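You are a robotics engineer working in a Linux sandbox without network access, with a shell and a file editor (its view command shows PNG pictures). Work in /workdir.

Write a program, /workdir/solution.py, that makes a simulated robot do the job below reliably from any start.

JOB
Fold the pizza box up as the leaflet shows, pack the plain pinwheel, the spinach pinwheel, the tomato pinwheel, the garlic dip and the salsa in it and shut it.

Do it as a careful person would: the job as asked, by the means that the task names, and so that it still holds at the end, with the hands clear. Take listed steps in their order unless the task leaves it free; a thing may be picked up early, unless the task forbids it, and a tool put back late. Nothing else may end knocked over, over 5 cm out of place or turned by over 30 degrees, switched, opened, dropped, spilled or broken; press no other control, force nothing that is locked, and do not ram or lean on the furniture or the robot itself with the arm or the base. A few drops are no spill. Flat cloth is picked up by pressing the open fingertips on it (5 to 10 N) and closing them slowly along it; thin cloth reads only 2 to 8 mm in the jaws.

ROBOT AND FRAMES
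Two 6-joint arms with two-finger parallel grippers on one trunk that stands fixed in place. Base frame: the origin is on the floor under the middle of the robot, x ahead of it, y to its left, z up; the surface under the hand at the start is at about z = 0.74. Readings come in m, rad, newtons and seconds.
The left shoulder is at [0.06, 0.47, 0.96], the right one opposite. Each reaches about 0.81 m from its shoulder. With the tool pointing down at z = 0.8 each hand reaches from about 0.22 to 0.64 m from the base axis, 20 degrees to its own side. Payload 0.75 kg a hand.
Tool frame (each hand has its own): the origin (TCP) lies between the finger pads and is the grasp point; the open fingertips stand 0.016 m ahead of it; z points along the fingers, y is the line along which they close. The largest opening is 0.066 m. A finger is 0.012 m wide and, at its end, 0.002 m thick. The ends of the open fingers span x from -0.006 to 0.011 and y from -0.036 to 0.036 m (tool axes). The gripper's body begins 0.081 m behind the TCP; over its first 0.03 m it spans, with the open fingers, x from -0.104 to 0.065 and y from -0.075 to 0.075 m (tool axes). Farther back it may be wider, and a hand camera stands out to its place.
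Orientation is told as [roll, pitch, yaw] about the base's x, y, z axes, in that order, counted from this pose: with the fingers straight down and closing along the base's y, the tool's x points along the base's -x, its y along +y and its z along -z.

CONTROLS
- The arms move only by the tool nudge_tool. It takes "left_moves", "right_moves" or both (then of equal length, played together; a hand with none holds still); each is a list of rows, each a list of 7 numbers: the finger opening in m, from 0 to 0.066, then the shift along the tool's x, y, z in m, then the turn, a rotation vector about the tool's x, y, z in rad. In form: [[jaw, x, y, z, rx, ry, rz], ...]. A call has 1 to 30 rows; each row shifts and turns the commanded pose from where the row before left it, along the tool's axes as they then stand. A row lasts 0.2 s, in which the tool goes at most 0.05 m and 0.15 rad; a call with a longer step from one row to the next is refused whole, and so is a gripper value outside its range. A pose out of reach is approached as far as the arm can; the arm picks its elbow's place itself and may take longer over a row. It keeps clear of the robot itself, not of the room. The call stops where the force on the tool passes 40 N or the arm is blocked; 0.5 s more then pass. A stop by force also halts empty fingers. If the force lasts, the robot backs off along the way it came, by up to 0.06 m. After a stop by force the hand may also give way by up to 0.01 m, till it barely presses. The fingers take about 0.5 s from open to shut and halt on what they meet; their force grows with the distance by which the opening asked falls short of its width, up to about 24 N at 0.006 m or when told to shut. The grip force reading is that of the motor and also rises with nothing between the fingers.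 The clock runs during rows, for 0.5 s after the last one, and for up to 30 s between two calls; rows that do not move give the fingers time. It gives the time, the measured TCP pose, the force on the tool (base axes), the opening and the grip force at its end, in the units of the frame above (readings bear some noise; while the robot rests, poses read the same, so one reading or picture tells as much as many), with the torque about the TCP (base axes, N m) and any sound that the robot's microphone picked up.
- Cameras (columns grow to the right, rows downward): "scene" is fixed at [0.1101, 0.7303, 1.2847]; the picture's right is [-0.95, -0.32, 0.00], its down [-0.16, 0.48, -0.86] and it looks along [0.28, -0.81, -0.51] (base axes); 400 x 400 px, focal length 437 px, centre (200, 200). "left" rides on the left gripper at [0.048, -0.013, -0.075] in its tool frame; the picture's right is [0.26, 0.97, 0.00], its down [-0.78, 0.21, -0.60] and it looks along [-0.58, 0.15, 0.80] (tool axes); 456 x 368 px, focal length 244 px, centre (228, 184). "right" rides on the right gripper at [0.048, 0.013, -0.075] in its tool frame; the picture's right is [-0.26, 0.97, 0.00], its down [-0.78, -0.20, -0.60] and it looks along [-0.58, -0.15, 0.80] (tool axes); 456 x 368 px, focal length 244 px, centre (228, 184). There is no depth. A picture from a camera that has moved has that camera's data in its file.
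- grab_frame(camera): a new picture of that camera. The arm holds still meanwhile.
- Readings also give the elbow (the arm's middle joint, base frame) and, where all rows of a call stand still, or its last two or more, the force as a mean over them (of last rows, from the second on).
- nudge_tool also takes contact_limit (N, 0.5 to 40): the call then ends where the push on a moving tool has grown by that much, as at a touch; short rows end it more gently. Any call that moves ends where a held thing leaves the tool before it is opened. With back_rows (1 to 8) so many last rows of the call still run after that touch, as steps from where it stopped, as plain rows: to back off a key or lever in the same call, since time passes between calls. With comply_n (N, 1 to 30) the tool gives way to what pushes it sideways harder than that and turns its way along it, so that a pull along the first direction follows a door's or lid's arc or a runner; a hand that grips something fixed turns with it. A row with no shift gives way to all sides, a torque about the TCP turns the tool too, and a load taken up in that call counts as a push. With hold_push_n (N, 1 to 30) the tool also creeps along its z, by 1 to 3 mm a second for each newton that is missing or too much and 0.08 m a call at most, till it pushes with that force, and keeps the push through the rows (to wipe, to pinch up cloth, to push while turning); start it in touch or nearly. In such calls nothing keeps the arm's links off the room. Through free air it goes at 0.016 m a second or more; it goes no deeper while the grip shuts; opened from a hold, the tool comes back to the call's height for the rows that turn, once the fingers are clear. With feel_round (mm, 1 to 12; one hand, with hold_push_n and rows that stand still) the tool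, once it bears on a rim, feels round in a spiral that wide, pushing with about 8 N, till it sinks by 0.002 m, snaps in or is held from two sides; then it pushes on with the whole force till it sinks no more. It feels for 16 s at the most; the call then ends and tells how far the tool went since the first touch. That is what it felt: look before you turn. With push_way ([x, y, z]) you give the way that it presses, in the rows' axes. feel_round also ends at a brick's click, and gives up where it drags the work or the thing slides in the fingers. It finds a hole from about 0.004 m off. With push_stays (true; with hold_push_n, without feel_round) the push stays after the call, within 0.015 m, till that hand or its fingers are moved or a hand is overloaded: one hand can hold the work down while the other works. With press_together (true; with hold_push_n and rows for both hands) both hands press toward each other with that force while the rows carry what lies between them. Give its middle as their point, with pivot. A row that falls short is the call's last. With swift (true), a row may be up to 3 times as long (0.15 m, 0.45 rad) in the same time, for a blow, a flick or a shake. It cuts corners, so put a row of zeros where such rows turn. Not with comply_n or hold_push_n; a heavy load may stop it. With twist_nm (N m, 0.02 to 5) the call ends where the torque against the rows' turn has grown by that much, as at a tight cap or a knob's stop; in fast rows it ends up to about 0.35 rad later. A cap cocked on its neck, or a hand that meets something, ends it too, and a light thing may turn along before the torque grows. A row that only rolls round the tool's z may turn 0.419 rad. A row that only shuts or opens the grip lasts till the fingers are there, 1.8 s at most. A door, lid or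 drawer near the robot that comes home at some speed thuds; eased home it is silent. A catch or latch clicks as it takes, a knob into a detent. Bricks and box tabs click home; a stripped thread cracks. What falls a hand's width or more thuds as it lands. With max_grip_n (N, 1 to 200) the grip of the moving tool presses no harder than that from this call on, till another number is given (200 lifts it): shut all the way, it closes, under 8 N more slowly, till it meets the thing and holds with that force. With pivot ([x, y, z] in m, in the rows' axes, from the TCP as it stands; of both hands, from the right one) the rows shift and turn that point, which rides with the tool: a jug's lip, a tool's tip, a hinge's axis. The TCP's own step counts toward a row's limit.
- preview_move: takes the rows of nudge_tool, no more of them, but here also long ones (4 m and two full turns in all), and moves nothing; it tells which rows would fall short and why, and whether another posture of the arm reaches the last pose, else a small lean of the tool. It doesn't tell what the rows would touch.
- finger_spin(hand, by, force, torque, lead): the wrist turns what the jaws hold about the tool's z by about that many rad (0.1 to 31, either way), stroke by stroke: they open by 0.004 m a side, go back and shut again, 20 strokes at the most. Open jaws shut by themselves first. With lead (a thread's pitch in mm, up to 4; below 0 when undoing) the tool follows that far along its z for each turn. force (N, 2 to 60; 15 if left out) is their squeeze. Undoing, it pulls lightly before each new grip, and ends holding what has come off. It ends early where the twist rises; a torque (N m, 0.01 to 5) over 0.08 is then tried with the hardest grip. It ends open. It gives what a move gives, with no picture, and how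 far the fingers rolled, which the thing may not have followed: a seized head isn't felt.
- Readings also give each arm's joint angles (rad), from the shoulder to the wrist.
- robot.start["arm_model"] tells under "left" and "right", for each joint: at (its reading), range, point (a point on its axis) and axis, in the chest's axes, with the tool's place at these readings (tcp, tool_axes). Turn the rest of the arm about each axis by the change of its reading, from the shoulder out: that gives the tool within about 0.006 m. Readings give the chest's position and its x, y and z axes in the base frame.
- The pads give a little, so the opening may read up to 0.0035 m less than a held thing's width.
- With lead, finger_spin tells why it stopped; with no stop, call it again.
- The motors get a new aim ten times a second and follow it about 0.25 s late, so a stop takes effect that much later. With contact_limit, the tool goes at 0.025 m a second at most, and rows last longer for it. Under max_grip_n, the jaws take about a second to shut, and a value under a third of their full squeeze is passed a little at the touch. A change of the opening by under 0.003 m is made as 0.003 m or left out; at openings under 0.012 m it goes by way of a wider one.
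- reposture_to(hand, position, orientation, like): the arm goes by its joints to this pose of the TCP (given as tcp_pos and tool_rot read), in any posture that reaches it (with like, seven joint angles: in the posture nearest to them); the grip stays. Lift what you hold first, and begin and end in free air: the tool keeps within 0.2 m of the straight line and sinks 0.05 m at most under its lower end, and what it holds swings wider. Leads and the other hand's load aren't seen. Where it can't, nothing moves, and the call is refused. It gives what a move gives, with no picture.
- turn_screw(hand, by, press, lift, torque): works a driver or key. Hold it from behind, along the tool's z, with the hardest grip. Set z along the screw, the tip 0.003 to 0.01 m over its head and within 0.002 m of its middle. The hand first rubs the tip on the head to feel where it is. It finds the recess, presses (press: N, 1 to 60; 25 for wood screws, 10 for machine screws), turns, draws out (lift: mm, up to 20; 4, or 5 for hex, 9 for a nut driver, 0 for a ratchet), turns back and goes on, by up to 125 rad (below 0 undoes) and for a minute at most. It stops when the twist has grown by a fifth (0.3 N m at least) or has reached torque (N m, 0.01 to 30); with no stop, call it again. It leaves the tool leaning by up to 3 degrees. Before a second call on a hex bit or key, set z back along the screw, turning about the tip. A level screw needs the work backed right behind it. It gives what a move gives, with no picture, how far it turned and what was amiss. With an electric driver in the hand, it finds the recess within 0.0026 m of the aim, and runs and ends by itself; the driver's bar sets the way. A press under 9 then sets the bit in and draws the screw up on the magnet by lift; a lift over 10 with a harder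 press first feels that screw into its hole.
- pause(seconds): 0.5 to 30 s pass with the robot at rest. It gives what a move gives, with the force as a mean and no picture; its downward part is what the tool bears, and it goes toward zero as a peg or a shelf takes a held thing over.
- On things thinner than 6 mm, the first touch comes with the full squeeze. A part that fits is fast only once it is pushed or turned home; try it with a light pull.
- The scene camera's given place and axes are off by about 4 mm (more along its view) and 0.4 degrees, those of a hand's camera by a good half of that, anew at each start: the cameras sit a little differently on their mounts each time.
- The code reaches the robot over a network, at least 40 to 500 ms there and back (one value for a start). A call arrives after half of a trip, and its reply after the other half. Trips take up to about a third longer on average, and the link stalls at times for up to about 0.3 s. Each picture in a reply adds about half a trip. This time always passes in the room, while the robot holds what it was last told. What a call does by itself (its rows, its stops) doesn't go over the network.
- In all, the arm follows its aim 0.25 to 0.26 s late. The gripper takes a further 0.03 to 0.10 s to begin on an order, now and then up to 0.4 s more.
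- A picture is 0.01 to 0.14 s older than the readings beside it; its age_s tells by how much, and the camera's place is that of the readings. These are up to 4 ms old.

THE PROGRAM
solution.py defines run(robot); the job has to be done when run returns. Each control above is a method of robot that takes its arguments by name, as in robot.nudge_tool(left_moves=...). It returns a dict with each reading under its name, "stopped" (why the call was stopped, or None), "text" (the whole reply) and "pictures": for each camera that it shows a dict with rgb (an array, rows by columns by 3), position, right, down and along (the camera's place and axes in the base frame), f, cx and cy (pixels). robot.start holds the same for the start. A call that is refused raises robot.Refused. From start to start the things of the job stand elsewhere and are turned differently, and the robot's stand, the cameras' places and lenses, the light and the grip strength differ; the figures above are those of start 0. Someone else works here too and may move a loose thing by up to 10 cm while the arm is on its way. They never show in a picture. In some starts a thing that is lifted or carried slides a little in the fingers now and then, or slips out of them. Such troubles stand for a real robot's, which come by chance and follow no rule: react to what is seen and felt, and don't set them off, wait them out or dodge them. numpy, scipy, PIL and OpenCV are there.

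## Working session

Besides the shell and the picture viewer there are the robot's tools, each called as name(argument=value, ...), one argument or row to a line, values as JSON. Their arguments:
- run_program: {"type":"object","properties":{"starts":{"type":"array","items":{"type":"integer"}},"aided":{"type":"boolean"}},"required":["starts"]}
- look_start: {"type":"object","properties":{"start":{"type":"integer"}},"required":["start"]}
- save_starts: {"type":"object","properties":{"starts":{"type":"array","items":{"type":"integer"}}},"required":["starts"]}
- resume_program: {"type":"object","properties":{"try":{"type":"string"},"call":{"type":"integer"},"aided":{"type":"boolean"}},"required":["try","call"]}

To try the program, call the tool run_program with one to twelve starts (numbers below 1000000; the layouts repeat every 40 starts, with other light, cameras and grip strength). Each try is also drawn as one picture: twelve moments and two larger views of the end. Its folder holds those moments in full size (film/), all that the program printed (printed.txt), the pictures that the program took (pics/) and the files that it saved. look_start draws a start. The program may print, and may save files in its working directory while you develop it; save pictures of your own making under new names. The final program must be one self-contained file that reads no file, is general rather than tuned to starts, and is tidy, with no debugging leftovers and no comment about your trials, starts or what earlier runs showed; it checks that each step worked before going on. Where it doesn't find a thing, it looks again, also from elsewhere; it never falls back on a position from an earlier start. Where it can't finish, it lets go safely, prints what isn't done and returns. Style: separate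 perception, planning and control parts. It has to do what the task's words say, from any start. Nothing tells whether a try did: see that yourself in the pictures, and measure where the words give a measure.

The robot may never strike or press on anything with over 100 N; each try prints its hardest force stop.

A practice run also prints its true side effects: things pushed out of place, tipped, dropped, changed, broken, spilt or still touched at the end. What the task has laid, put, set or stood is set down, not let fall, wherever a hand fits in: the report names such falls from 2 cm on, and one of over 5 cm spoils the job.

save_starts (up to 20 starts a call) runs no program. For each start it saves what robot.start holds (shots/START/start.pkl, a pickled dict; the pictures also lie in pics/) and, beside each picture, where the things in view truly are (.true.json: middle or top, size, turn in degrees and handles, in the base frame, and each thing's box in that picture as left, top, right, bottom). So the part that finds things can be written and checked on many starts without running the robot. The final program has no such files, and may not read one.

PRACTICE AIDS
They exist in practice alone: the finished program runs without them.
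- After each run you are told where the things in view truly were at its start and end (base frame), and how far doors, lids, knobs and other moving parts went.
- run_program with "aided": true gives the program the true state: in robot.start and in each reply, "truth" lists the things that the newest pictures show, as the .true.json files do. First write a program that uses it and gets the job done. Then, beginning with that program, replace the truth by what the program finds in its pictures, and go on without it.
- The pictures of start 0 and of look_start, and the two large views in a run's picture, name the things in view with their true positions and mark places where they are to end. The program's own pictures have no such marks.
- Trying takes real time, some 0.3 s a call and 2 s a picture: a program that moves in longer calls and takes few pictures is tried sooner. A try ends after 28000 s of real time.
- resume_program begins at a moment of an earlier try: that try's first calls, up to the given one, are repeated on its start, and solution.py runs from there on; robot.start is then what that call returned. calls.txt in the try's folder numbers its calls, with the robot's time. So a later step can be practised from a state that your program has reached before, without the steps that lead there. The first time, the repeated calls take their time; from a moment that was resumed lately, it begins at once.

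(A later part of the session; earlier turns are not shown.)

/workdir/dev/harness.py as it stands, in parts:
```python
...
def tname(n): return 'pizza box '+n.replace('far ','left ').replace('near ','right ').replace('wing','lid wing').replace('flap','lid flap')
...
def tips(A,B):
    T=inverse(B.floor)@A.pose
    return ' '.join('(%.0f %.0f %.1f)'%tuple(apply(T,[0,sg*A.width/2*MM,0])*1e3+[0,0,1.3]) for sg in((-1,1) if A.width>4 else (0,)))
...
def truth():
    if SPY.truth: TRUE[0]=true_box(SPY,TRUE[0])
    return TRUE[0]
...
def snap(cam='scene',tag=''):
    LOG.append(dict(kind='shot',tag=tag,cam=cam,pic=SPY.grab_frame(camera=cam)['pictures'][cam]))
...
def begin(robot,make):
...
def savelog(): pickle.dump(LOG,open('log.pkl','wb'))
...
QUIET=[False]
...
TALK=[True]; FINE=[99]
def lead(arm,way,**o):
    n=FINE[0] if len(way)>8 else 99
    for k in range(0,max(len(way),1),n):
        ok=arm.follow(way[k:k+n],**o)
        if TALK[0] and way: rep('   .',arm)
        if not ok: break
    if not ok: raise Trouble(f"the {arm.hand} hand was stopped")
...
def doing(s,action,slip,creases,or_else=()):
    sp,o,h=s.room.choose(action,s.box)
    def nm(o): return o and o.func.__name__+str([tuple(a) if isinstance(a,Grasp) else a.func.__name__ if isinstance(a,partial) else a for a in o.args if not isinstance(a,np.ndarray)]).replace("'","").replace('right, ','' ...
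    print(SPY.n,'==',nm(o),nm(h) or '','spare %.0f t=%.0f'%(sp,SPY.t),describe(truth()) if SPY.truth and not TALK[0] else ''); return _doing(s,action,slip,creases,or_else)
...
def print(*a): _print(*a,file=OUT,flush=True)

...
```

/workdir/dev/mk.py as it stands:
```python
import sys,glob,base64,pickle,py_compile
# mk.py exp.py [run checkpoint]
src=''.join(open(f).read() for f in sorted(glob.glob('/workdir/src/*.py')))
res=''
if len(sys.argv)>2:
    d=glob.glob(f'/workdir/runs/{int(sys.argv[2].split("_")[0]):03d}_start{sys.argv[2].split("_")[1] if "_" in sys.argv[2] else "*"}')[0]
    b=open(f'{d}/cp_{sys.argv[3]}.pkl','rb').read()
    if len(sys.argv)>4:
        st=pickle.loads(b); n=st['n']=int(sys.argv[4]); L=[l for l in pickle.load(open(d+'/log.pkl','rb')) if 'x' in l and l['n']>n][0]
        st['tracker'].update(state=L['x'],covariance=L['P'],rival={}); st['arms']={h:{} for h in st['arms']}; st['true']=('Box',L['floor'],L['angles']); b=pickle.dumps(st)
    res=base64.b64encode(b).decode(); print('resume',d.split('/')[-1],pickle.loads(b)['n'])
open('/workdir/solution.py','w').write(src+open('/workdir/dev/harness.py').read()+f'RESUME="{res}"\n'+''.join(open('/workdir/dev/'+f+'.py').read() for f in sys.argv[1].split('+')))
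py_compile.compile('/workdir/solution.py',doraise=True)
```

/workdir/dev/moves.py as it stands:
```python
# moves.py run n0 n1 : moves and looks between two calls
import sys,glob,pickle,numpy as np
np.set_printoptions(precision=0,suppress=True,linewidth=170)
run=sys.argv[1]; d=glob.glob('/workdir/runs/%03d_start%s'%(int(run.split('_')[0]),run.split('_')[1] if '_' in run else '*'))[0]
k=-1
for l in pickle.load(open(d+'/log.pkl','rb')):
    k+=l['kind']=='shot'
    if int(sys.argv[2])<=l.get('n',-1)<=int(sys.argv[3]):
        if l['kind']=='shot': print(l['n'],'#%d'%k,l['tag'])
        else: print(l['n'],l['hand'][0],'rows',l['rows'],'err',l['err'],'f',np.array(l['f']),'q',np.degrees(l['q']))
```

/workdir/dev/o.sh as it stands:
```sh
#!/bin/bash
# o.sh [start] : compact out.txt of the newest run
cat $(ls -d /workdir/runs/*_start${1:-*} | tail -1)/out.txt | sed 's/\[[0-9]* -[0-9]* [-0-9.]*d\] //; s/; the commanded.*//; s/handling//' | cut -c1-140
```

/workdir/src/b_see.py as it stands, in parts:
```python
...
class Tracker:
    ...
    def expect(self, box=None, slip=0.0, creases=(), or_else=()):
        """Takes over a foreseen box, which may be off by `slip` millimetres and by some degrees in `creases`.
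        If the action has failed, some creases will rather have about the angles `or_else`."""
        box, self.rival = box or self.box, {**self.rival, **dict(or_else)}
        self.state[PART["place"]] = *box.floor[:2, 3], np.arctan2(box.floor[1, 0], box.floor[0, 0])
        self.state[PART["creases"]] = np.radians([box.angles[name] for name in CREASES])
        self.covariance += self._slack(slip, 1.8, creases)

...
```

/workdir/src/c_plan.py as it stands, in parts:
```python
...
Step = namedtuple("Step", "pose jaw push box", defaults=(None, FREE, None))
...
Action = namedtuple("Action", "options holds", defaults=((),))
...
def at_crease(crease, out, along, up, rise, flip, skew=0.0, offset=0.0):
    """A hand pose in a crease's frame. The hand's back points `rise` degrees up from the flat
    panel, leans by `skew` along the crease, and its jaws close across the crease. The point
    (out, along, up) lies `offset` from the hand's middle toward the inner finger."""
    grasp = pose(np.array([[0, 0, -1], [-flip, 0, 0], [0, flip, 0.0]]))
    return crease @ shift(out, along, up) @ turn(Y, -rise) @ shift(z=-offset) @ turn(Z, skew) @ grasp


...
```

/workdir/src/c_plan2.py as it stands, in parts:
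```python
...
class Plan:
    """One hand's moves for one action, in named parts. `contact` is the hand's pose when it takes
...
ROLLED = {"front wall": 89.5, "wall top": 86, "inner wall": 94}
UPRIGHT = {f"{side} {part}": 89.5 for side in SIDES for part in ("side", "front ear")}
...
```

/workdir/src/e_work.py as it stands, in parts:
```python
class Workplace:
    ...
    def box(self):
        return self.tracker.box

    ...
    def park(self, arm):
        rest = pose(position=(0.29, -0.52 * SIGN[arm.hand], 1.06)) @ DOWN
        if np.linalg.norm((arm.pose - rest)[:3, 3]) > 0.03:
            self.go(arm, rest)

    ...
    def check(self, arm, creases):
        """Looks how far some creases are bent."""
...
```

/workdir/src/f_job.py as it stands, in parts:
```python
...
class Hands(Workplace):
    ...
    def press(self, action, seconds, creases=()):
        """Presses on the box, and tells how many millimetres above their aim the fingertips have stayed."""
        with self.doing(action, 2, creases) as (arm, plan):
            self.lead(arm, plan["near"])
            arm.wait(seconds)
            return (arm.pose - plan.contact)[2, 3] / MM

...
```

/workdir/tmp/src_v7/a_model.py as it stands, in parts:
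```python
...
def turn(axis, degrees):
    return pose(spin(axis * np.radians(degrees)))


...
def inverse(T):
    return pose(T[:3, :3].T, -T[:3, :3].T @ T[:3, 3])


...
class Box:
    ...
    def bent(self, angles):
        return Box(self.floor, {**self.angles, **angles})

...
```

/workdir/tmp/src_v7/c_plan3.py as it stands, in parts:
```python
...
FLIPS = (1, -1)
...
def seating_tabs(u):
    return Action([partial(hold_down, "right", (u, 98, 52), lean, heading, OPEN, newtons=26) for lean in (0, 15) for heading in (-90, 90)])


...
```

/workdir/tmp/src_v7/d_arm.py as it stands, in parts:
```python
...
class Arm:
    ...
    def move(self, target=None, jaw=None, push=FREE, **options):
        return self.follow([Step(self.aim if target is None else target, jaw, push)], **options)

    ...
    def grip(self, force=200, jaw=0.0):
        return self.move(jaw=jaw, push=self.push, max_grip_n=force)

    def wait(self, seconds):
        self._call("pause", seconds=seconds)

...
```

```bash
cd /workdir && python3 dev/moves.py 64_8 262 296 | cut -c1-120; echo; python3 dev/moves.py 64_41 262 292 | cut -c1-120; sed -n '290,292p' runs/064_start8/calls.txt | cut -c1-200
```

```text
262 r rows 8 err [0. 1. 1.] f [-1.  2. 26.] q [  26.   36.  107.   54.   35. -111.]
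264 l rows 34 err [-1.  2. -1.] f [1. 1. 4.] q [ 41.  30. 114.  90.  24. -40.]
265 #66 l fits m173 s0.0 z2 err -2 1 -0.2d 
266 l rows 14 err [-12.  -9.   3.] f [-4. 10.  3.] q [58. 37. 89. 23. 16. 40.]
267 l rows 1 err [-11. -11.   4.] f [-3.  9.  5.] q [59. 38. 88. 14. 15. 49.]
268 l rows 1 err [-9. -7.  3.] f [-4.  8.  6.] q [60. 39. 87.  6. 15. 57.]
269 l rows 1 err [-4. -1. -2.] f [-5.  8.  6.] q [60. 41. 85. -4. 16. 66.]
270 l rows 1 err [-1.  2. -2.] f [-5.  7.  8.] q [ 61.  42.  82. -14.  21.  75.]
271 l rows 1 err [-1. -1.  2.] f [-1.  6.  8.] q [ 61.  43.  81. -17.  22.  79.]
272 l rows 1 err [-1.  3. -3.] f [-1.  3.  8.] q [ 62.  43.  81. -21.  25.  82.]
273 l rows 1 err [-1.  2. -4.] f [-1.  5.  9.] q [ 63.  44.  79. -23.  28.  84.]
274 l rows 1 err [-2.  1. -1.] f [-1.  4. 14.] q [ 64.  45.  77. -25.  32.  86.]
275 l rows 1 err [-2. -1.  1.] f [-3.  6. 16.] q [ 64.  46.  74. -26.  35.  86.]
276 l rows 1 err [-2. -0.  3.] f [-6.  8. 20.] q [ 65.  47.  72. -26.  38.  86.]
277 l rows 1 err [-2. -1.  2.] f [-5.  8. 21.] q [ 65.  47.  72. -26.  38.  86.]
278 l rows 1 err [-2.  2.  2.] f [-3.  6. 15.] q [ 65.  49.  70. -27.  41.  86.]
279 l rows 1 err [-0.  2.  3.] f [-5.  8. 16.] q [ 66.  51.  66. -28.  44.  86.]
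280 l rows 1 err [ 2. -3.  3.] f [-4.  8. 14.] q [ 66.  54.  60. -27.  49.  83.]
281 l rows 2 err [ -6.  -0. -14.] f [-4. 10.  4.] q [ 67.  61.  51. -26.  58.  79.]
282 l rows 1 err [-9.  1. -8.] f [-4. 11.  4.] q [ 68.  64.  45. -27.  64.  77.]
283 l rows 1 err [-7. -2. -1.] f [-3.  7.  7.] q [ 68.  64.  44. -28.  63.  77.]
284 l rows 1 err [-7. -3.  3.] f [-5. 13. 10.] q [ 68.  65.  44. -28.  64.  77.]
285 l rows 1 err [-7. -4.  3.] f [  5. -17.  -2.] q [ 68.  64.  45. -28.  63.  78.]
286 l rows 1 err [-7. -4.  2.] f [ 1. -6. -3.] q [ 68.  64.  46. -28.  62.  78.]
287 l rows 1 err [-7. -4.  2.] f [  4. -14.  -1.] q [ 68.  63.  48. -29.  61.  79.]
288 l rows 1 err [-7. -5.  2.] f [ 1. -6. -3.] q [ 68.  63.  48. -29.  61.  79.]
289 l rows 1 err [-7. -6.  2.] f [  3. -11.  -3.] q [ 68.  62.  49. -29.  60.  79.]
290 l rows 1 err [-7. -5.  3.] f [ 2. -7. -5.] q [ 68.  61.  51. -29.  59.  80.]
291 l rows 1 err [-7. -7.  2.] f [  3. -12.  -4.] q [ 68.  61.  51. -29.  59.  79.]
292 l rows 1 err [-7. -7.  3.] f [  6. -17.  -4.] q [ 68.  61.  52. -29.  59.  80.]
293 l rows 1 err [-7. -5.  3.] f [  4. -15.  -3.] q [ 68.  60.  52. -29.  59.  80.]
294 l rows 6 err [-3. -0.  1.] f [  5. -15.  -3.] q [ 71.  51.  58. -30.  64.  81.]
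295 r rows 10 err [ 1.  3. -0.] f [ 6.  3. -5.] q [  21.   23.  111.   48.   44. -102.]
296 r rows 22 err [-2.  2.  2.] f [ 5.  4. -4.] q [ 31.  22. 115.  67.  44.  32.]

262 l rows 1 err [-0.  1. -2.] f [-0.  4.  8.] q [63. 39. 86. -4. 28. 70.]
263 l rows 1 err [-1.  3. -5.] f [-0.  2.  8.] q [63. 40. 84. -8. 31. 74.]
264 l rows 1 err [-1.  1. -1.] f [-0.  3. 11.] q [ 64.  41.  82. -11.  34.  76.]
265 l rows 1 err [-1.  1.  1.] f [-1.  2. 13.] q [ 64.  42.  80. -12.  38.  77.]
266 l rows 1 err [-1.  1.  3.] f [-2.  5. 17.] q [ 65.  43.  78. -14.  41.  78.]
267 l rows 1 err [-1.  1.  3.] f [-5.  7. 21.] q [ 65.  43.  77. -14.  41.  79.]
268 l rows 1 err [-1.  5.  6.] f [-6. 15. 21.] q [ 65.  44.  75. -14.  45.  79.]
269 l rows 1 err [ 2. -1.  7.] f [-6. 15. 22.] q [ 66.  46.  71. -15.  47.  79.]
270 l rows 1 err [ 2. -2. 12.] f [-8. 19. 25.] q [ 66.  49.  65. -16.  53.  79.]
271 l rows 2 err [ 3. -4. 15.] f [-8. 21. 27.] q [ 67.  54.  56. -16.  63.  77.]
272 l rows 1 err [ 4. -4. 19.] f [-4. 13. 20.] q [ 67.  58.  49. -17.  68.  77.]
273 l rows 1 err [ 4. -5. 13.] f [ 2. -1.  9.] q [ 68.  59.  49. -18.  67.  77.]
276 l rows 1 err [-2. -3.  1.] f [ 1. -4.  8.] q [ 68.  60.  50. -18.  66.  77.]
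277 l rows 1 err [-2. -5.  1.] f [  7. -19.  -3.] q [ 68.  60.  51. -18.  65.  78.]
278 l rows 1 err [-2. -4.  1.] f [  7. -19.  -4.] q [ 68.  59.  52. -18.  65.  78.]
279 l rows 1 err [-3. -4.  1.] f [  7. -18.  -3.] q [ 68.  58.  54. -18.  64.  78.]
280 l rows 1 err [-3. -3.  1.] f [  6. -15.  -2.] q [ 68.  58.  54. -18.  64.  78.]
281 l rows 1 err [-3. -5.  1.] f [  5. -18.  -3.] q [ 68.  58.  54. -18.  64.  78.]
282 l rows 1 err [-3. -5.  2.] f [  6. -19.  -3.] q [ 68.  57.  56. -18.  63.  78.]
283 l rows 1 err [-3. -5.  1.] f [  6. -19.   0.] q [ 68.  57.  56. -18.  62.  78.]
286 l rows 1 err [-4. -4.  1.] f [-8. 12.  9.] q [ 68.  57.  56. -18.  64.  78.]
287 l rows 1 err [-4. -4.  1.] f [-3. -0.  8.] q [ 68.  57.  56. -18.  64.  78.]
288 l rows 6 err [-2. -0. -2.] f [ 1. -3. -4.] q [ 69.  49.  58. -18.  71.  78.]
289 r rows 10 err [ 0. -1. -3.] f [ 6.  4. -4.] q [  24.   25.  108.   45.   47. -103.]
291 r rows 10 err [-1.  0.  0.] f [-8. -4.  2.] q [ 29.  34.  98.  57.  56. -42.]
292 #64 r fits m320 s0.0 z0 err 6 1 0.6d WT=78+8~3 IW=101-7~3
290 723.0 s nudge_tool
291 724.4 s nudge_tool
292 725.5 s nudge_tool
```

```bash
cd /workdir && cat >> dev/harness.py <<'E'
def wall(tag,A):
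    a=[SPY.truth[tname(n)]['now'] for n in ('front wall','wall top','inner wall')]; h=np.radians(np.cumsum(a)); L=np.array([48.9,6.9,50.1]); B=truth()
    T=inverse(B.floor)@A.pose
    print(SPY.n,tag,'w%.1f g%.0f'%(A.width,A.squeeze),'%.1f %.1f %.1f'%tuple(a),'tab v%.1f z%.1f'%(101.6+L@np.cos(h),L@np.sin(h)),tips(A,B),'lean%.0f'%np.degrees(np.arcsin(-T[1,2])),'' if all(tname(n) in SPY.seen for n in ('front wall','wall top','inner wall')) else 'STALE', 'z%.0f'%(B.floor[2,3]*1e3-741.3) if B.floor[2,3]>.743 else '')
E
cat > dev/h13.py <<'E'
def clamp(along,flip,box):
    crease=box.crease('front wall')
    def at(z,jaw,lean=0): return Step(at_crease(crease,-4,along,z,90+lean,flip),jaw)
    return Plan('right','front wall',at(3.5,9).pose,box,near=[at(85,34),at(20,34),at(3.5,34)],leave=[at(3.5,30),at(80,30)])
def run(robot):
    W=begin(robot,Job); QUIET[0]=False; TALK[0]=False; LIMIT[0]=SPY.t+300
    try:
        W.tracker.expect(W.box.bent({**ROLLED,**UPRIGHT}),4); W.park(W.left); W.check(W.right,['front wall','inner wall'])
        with W.doing(Action([partial(clamp,a,f) for a in (0,-30) for f in FLIPS]),4,{}) as (A,plan):
            snap(); wall('start',A)
            W.lead(A,plan['near']); wall('near',A)
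            A.grip(); wall('grip',A)
            A.wait(5); wall('wait',A)
            for k in range(3):
                A.move(jaw=18); wall('open',A); A.grip(); wall('grip',A)
            T=A.aim; c=W.box.crease('front wall')
            for l in (8,-8,0):
                A.move(c@turn(Y,-l)@inverse(c)@T); wall('rock%d'%l,A)
        wall('left',A)
        W.press(seating_tabs(0),1); wall('pressed',A); print(W.clicks)
    except (Trouble,Enough) as t: print('TROUBLE',repr(t))
    finally: savelog()
E
python3 dev/mk.py h13 64_8 b 296
```

```text
resume 064_start8 296
```

resume_program(
  try="064_start8",
  call=296,
  aided=true,
)

```text
start 8: the program ran to its end; ended at 811 s after 38 calls; force stops 0; side effects: none; picture: runs/065_start8/film.png
truly, at the start (base frame, m): pizza box middle [0.406, -0.125, 0.741], turned 177.0 degrees; plain pinwheel middle [0.316, 0.146, 0.754], turned 89.0 degrees; pizza box inside top [0.406, -0.127, 0.743], turned 177.0 degrees; spinach pinwheel middle [0.401, 0.145, 0.754], turned 159.0 degrees; tomato pinwheel middle [0.486, 0.144, 0.754], turned -131.0 degrees; garlic dip middle [0.357, 0.228, 0.754], turned -91.0 degrees; salsa middle [0.447, 0.227, 0.754], turned -91.0 degrees; small orange t-shirt middle [0.472, 0.418, 0.772], its own corners (two of the hem, then the upper outer ends) [[0.551, 0.423, 0.741], [0.479, 0.415, 0.741], [0.422, 0.517, 0.741], [0.527, 0.342, 0.741]], the middle of its top edge [0.388, 0.441, 0.745], 20% lying open; black serving tray middle [0.402, 0.186, 0.746], turned -91.0 degrees; pizza box right side middle [0.285, -0.118, 0.741], turned to 0.0 degrees (shut 90.0, open 0.0); pizza box right front ear middle [0.292, 0.009, 0.741], turned to -0.0 degrees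 (shut 90.0, open 0.0); pizza box front wall middle [0.413, 0.001, 0.741], turned to -0.0 degrees (shut 90.0, open 0.0); pizza box right back ear middle [0.278, -0.243, 0.741], turned to 0.0 degrees (shut 90.0, open 0.0); pizza box wall top middle [0.415, 0.029, 0.741], turned to -0.0 degrees (shut 90.0, open 0.0); pizza box inner wall middle [0.416, 0.056, 0.741], turned to 0.0 degrees (shut 90.0, open 0.0); pizza box back wall middle [0.398, -0.251, 0.741], turned to -0.0 degrees (shut 90.0, open 0.0)
truly, at the end (base frame, m): pizza box middle [0.395, -0.153, 0.742], turned -180.0 degrees; plain pinwheel middle [0.316, 0.146, 0.754], turned 89.0 degrees; pizza box inside top [0.395, -0.155, 0.743], turned -180.0 degrees; spinach pinwheel middle [0.401, 0.145, 0.754], turned 159.0 degrees; tomato pinwheel middle [0.486, 0.144, 0.754], turned -131.0 degrees; garlic dip middle [0.357, 0.228, 0.754], turned -91.0 degrees; salsa middle [0.447, 0.227, 0.754], turned -91.0 degrees; pizza box wall top middle [0.395, -0.054, 0.792], turned to 70.0 degrees (shut 90.0, open 0.0); pizza box inner wall middle [0.395, -0.058, 0.769], turned to 108.0 degrees (shut 90.0, open 0.0); pizza box front wall middle [0.395, -0.051, 0.766], turned to 89.7 degrees (shut 90.0, open 0.0); pizza box left side middle [0.492, -0.152, 0.766], turned to 88.4 degrees (shut 90.0, open 0.0); pizza box right side middle [0.298, -0.153, 0.766], turned to 88.4 degrees (shut 90.0, open 0.0); pizza box back wall middle [0.396, -0.279, 0.742], turned to -0.0 degrees (shut 90.0, open 0.0); pizza box left back ear middle [0.494, -0.278, 0.766], turned to -2.5 degrees (shut 90.0, open 0.0); black serving tray middle [0.402, 0.186, 0.746], turned -91.0 degrees; small orange t-shirt middle [0.472, 0.418,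 0.772], its own corners (two of the hem, then the upper outer ends) [[0.551, 0.423, 0.741], [0.479, 0.415, 0.741], [0.422, 0.517, 0.741], [0.527, 0.342, 0.741]], the middle of its top edge [0.388, 0.441, 0.745], 20% lying open
truly, parts that move: pizza box right side turns from 90 (shut) to 0 (open) degrees: 0 at the start, -0.1 to 142.4 on the way, 88.4 at the end; pizza box right front ear turns from 90 (shut) to 0 (open) degrees: -0 at the start, -13.4 to 144.8 on the way, 89.6 at the end; pizza box front wall turns from 90 (shut) to 0 (open) degrees: -0 at the start, -0 to 92.6 on the way, 89.7 at the end; pizza box right back ear turns from 90 (shut) to 0 (open) degrees: 0 at the start, -16.3 to 54.3 on the way, -3 at the end; pizza box wall top turns from 90 (shut) to 0 (open) degrees: -0 at the start, -0 to 95.7 on the way, 70 at the end; pizza box inner wall turns from 90 (shut) to 0 (open) degrees: 0 at the start, 0 to 109.6 on the way, 108 at the end; pizza box back wall turns from 90 (shut) to 0 (open) degrees: -0 at the start, -5.6 to 1.5 on the way, -0 at the end; pizza box left side turns from 90 (shut) to 0 (open) degrees: 0 at the start, -0.1 to 142.3 on the way, 88.4 at the end
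```

```bash
cd /workdir; dev/o.sh
```

```text
302   #0 r fits m311 s0.1 z1 err -1 -1 -0.4d WT=70+16~3 IW=109-15~3
304   #1 r fits m585 s0.0 z2 err -1 -1 -0.3d WT=70+16~3 IW=109-15~3
306   #2 r fits m789 s0.1 z7 err -2 0 -0.4d WT=70+16~3 IW=109-15~3
308   #3 r fits m483 s0.0 z5 err -1 -0 -0.4d WT=70+16~3 IW=109-15~3
310   #4 r fits m514 s0.0 z1 err -1 -1 -0.4d WT=70+16~3 IW=109-15~3
310 == clamp[0, 1]  spare 14 t=764 FW=90 WT=70 IW=109 FS=89 FFE=90 FBE=-2 NS=89 NFE=90 NBE=-3
313   #5 r fits m285 s0.0 z0 err -1 -1 -0.4d WT=70+16~3 IW=109-15~3
314 start w34.0 g0 89.8 69.7 108.6 tab v93.6 z1.2 (1 113 86.1) (0 79 86.2) lean0  
315 near w34.0 g0 89.8 69.7 108.6 tab v93.6 z1.2 (-0 113 4.4) (-0 79 4.4) lean0  
316 grip w8.4 g22 90.0 70.6 109.6 tab v95.3 z1.1 (-0 102 3.1) (-0 93 3.1) lean-0  
317 wait w8.4 g22 89.9 70.8 109.3 tab v95.2 z1.1 (0 102 3.1) (-0 93 3.1) lean-0  
318 open w18.2 g0 89.8 69.9 108.3 tab v93.6 z1.2 (0 106 3.1) (0 88 3.1) lean-0  
319 grip w8.4 g22 89.9 72.2 108.0 tab v95.2 z0.9 (0 101 3.0) (0 93 3.0) lean-0  
320 open w18.2 g0 89.8 69.8 108.5 tab v93.6 z1.2 (0 106 3.0) (0 87 3.0) lean-0  
321 grip w8.4 g21 90.0 70.9 109.2 tab v95.2 z1.1 (0 101 3.1) (0 93 3.1) lean-0  
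322 open w18.2 g0 89.8 69.8 108.4 tab v93.6 z1.2 (0 106 3.1) (0 87 3.1) lean-0  
323 grip w8.4 g22 90.0 71.1 109.1 tab v95.2 z1.0 (1 101 3.0) (1 93 3.0) lean-0  
324 rock8 w9.1 g22 90.5 72.5 107.6 tab v95.1 z0.8 (0 102 3.2) (0 93 2.2) lean-6  z3
325 rock-8 w8.4 g22 89.9 71.7 108.5 tab v95.2 z1.0 (0 101 2.5) (0 93 2.6) lean0  z14
326 rock0 w8.4 g22 89.9 71.8 108.4 tab v95.2 z1.0 (-0 102 5.1) (-0 93 5.1) lean-0  
327 left w30.2 g0 89.8 69.9 108.3 tab v93.6 z1.2 (0 111 81.9) (0 81 81.9) lean-0  
327 == hold_down[(0, 98, 52), 0, -90, 66.0]  spare 14 t=796 FW=90 WT=70 IW=108 FS=88 FFE=90 FBE=-2 NS=88 NFE=90 NBE=-3
329   #7 r fits m498 s0.0 z1 err -1 -0 -0.4d WT=70+16~3 IW=108-14~4
331   #8 r fits m480 s0.0 z7 err -1 -1 -0.4d WT=70+17~3 IW=108-15~4
334 pressed w65.9 g0 89.7 70.0 108.0 tab v93.4 z1.2 (33 96 143.1) (-33 96 143.1) lean-0  
0
```

```bash
cd /workdir && ls && wc -l src/*.py && cat dev/h13.py
```

```text
__pycache__
dev
pics
runs
shots
solution.py
src
start0
tmp
   239 src/a_model.py
   624 src/b_see.py
   297 src/c_plan.py
   254 src/c_plan2.py
   141 src/c_plan3.py
   181 src/d_arm.py
   178 src/e_work.py
   411 src/f_job.py
  2325 total
def clamp(along,flip,box):
    crease=box.crease('front wall')
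    def at(z,jaw,lean=0): return Step(at_crease(crease,-4,along,z,90+lean,flip),jaw)
    return Plan('right','front wall',at(3.5,9).pose,box,near=[at(85,34),at(20,34),at(3.5,34)],leave=[at(3.5,30),at(80,30)])
def run(robot):
    W=begin(robot,Job); QUIET[0]=False; TALK[0]=False; LIMIT[0]=SPY.t+300
    try:
        W.tracker.expect(W.box.bent({**ROLLED,**UPRIGHT}),4); W.park(W.left); W.check(W.right,['front wall','inner wall'])
        with W.doing(Action([partial(clamp,a,f) for a in (0,-30) for f in FLIPS]),4,{}) as (A,plan):
            snap(); wall('start',A)
            W.lead(A,plan['near']); wall('near',A)
            A.grip(); wall('grip',A)
            A.wait(5); wall('wait',A)
            for k in range(3):
                A.move(jaw=18); wall('open',A); A.grip(); wall('grip',A)
            T=A.aim; c=W.box.crease('front wall')
            for l in (8,-8,0):
                A.move(c@turn(Y,-l)@inverse(c)@T); wall('rock%d'%l,A)
        wall('left',A)
        W.press(seating_tabs(0),1); wall('pressed',A); print(W.clicks)
    except (Trouble,Enough) as t: print('TROUBLE',repr(t))
    finally: savelog()
```

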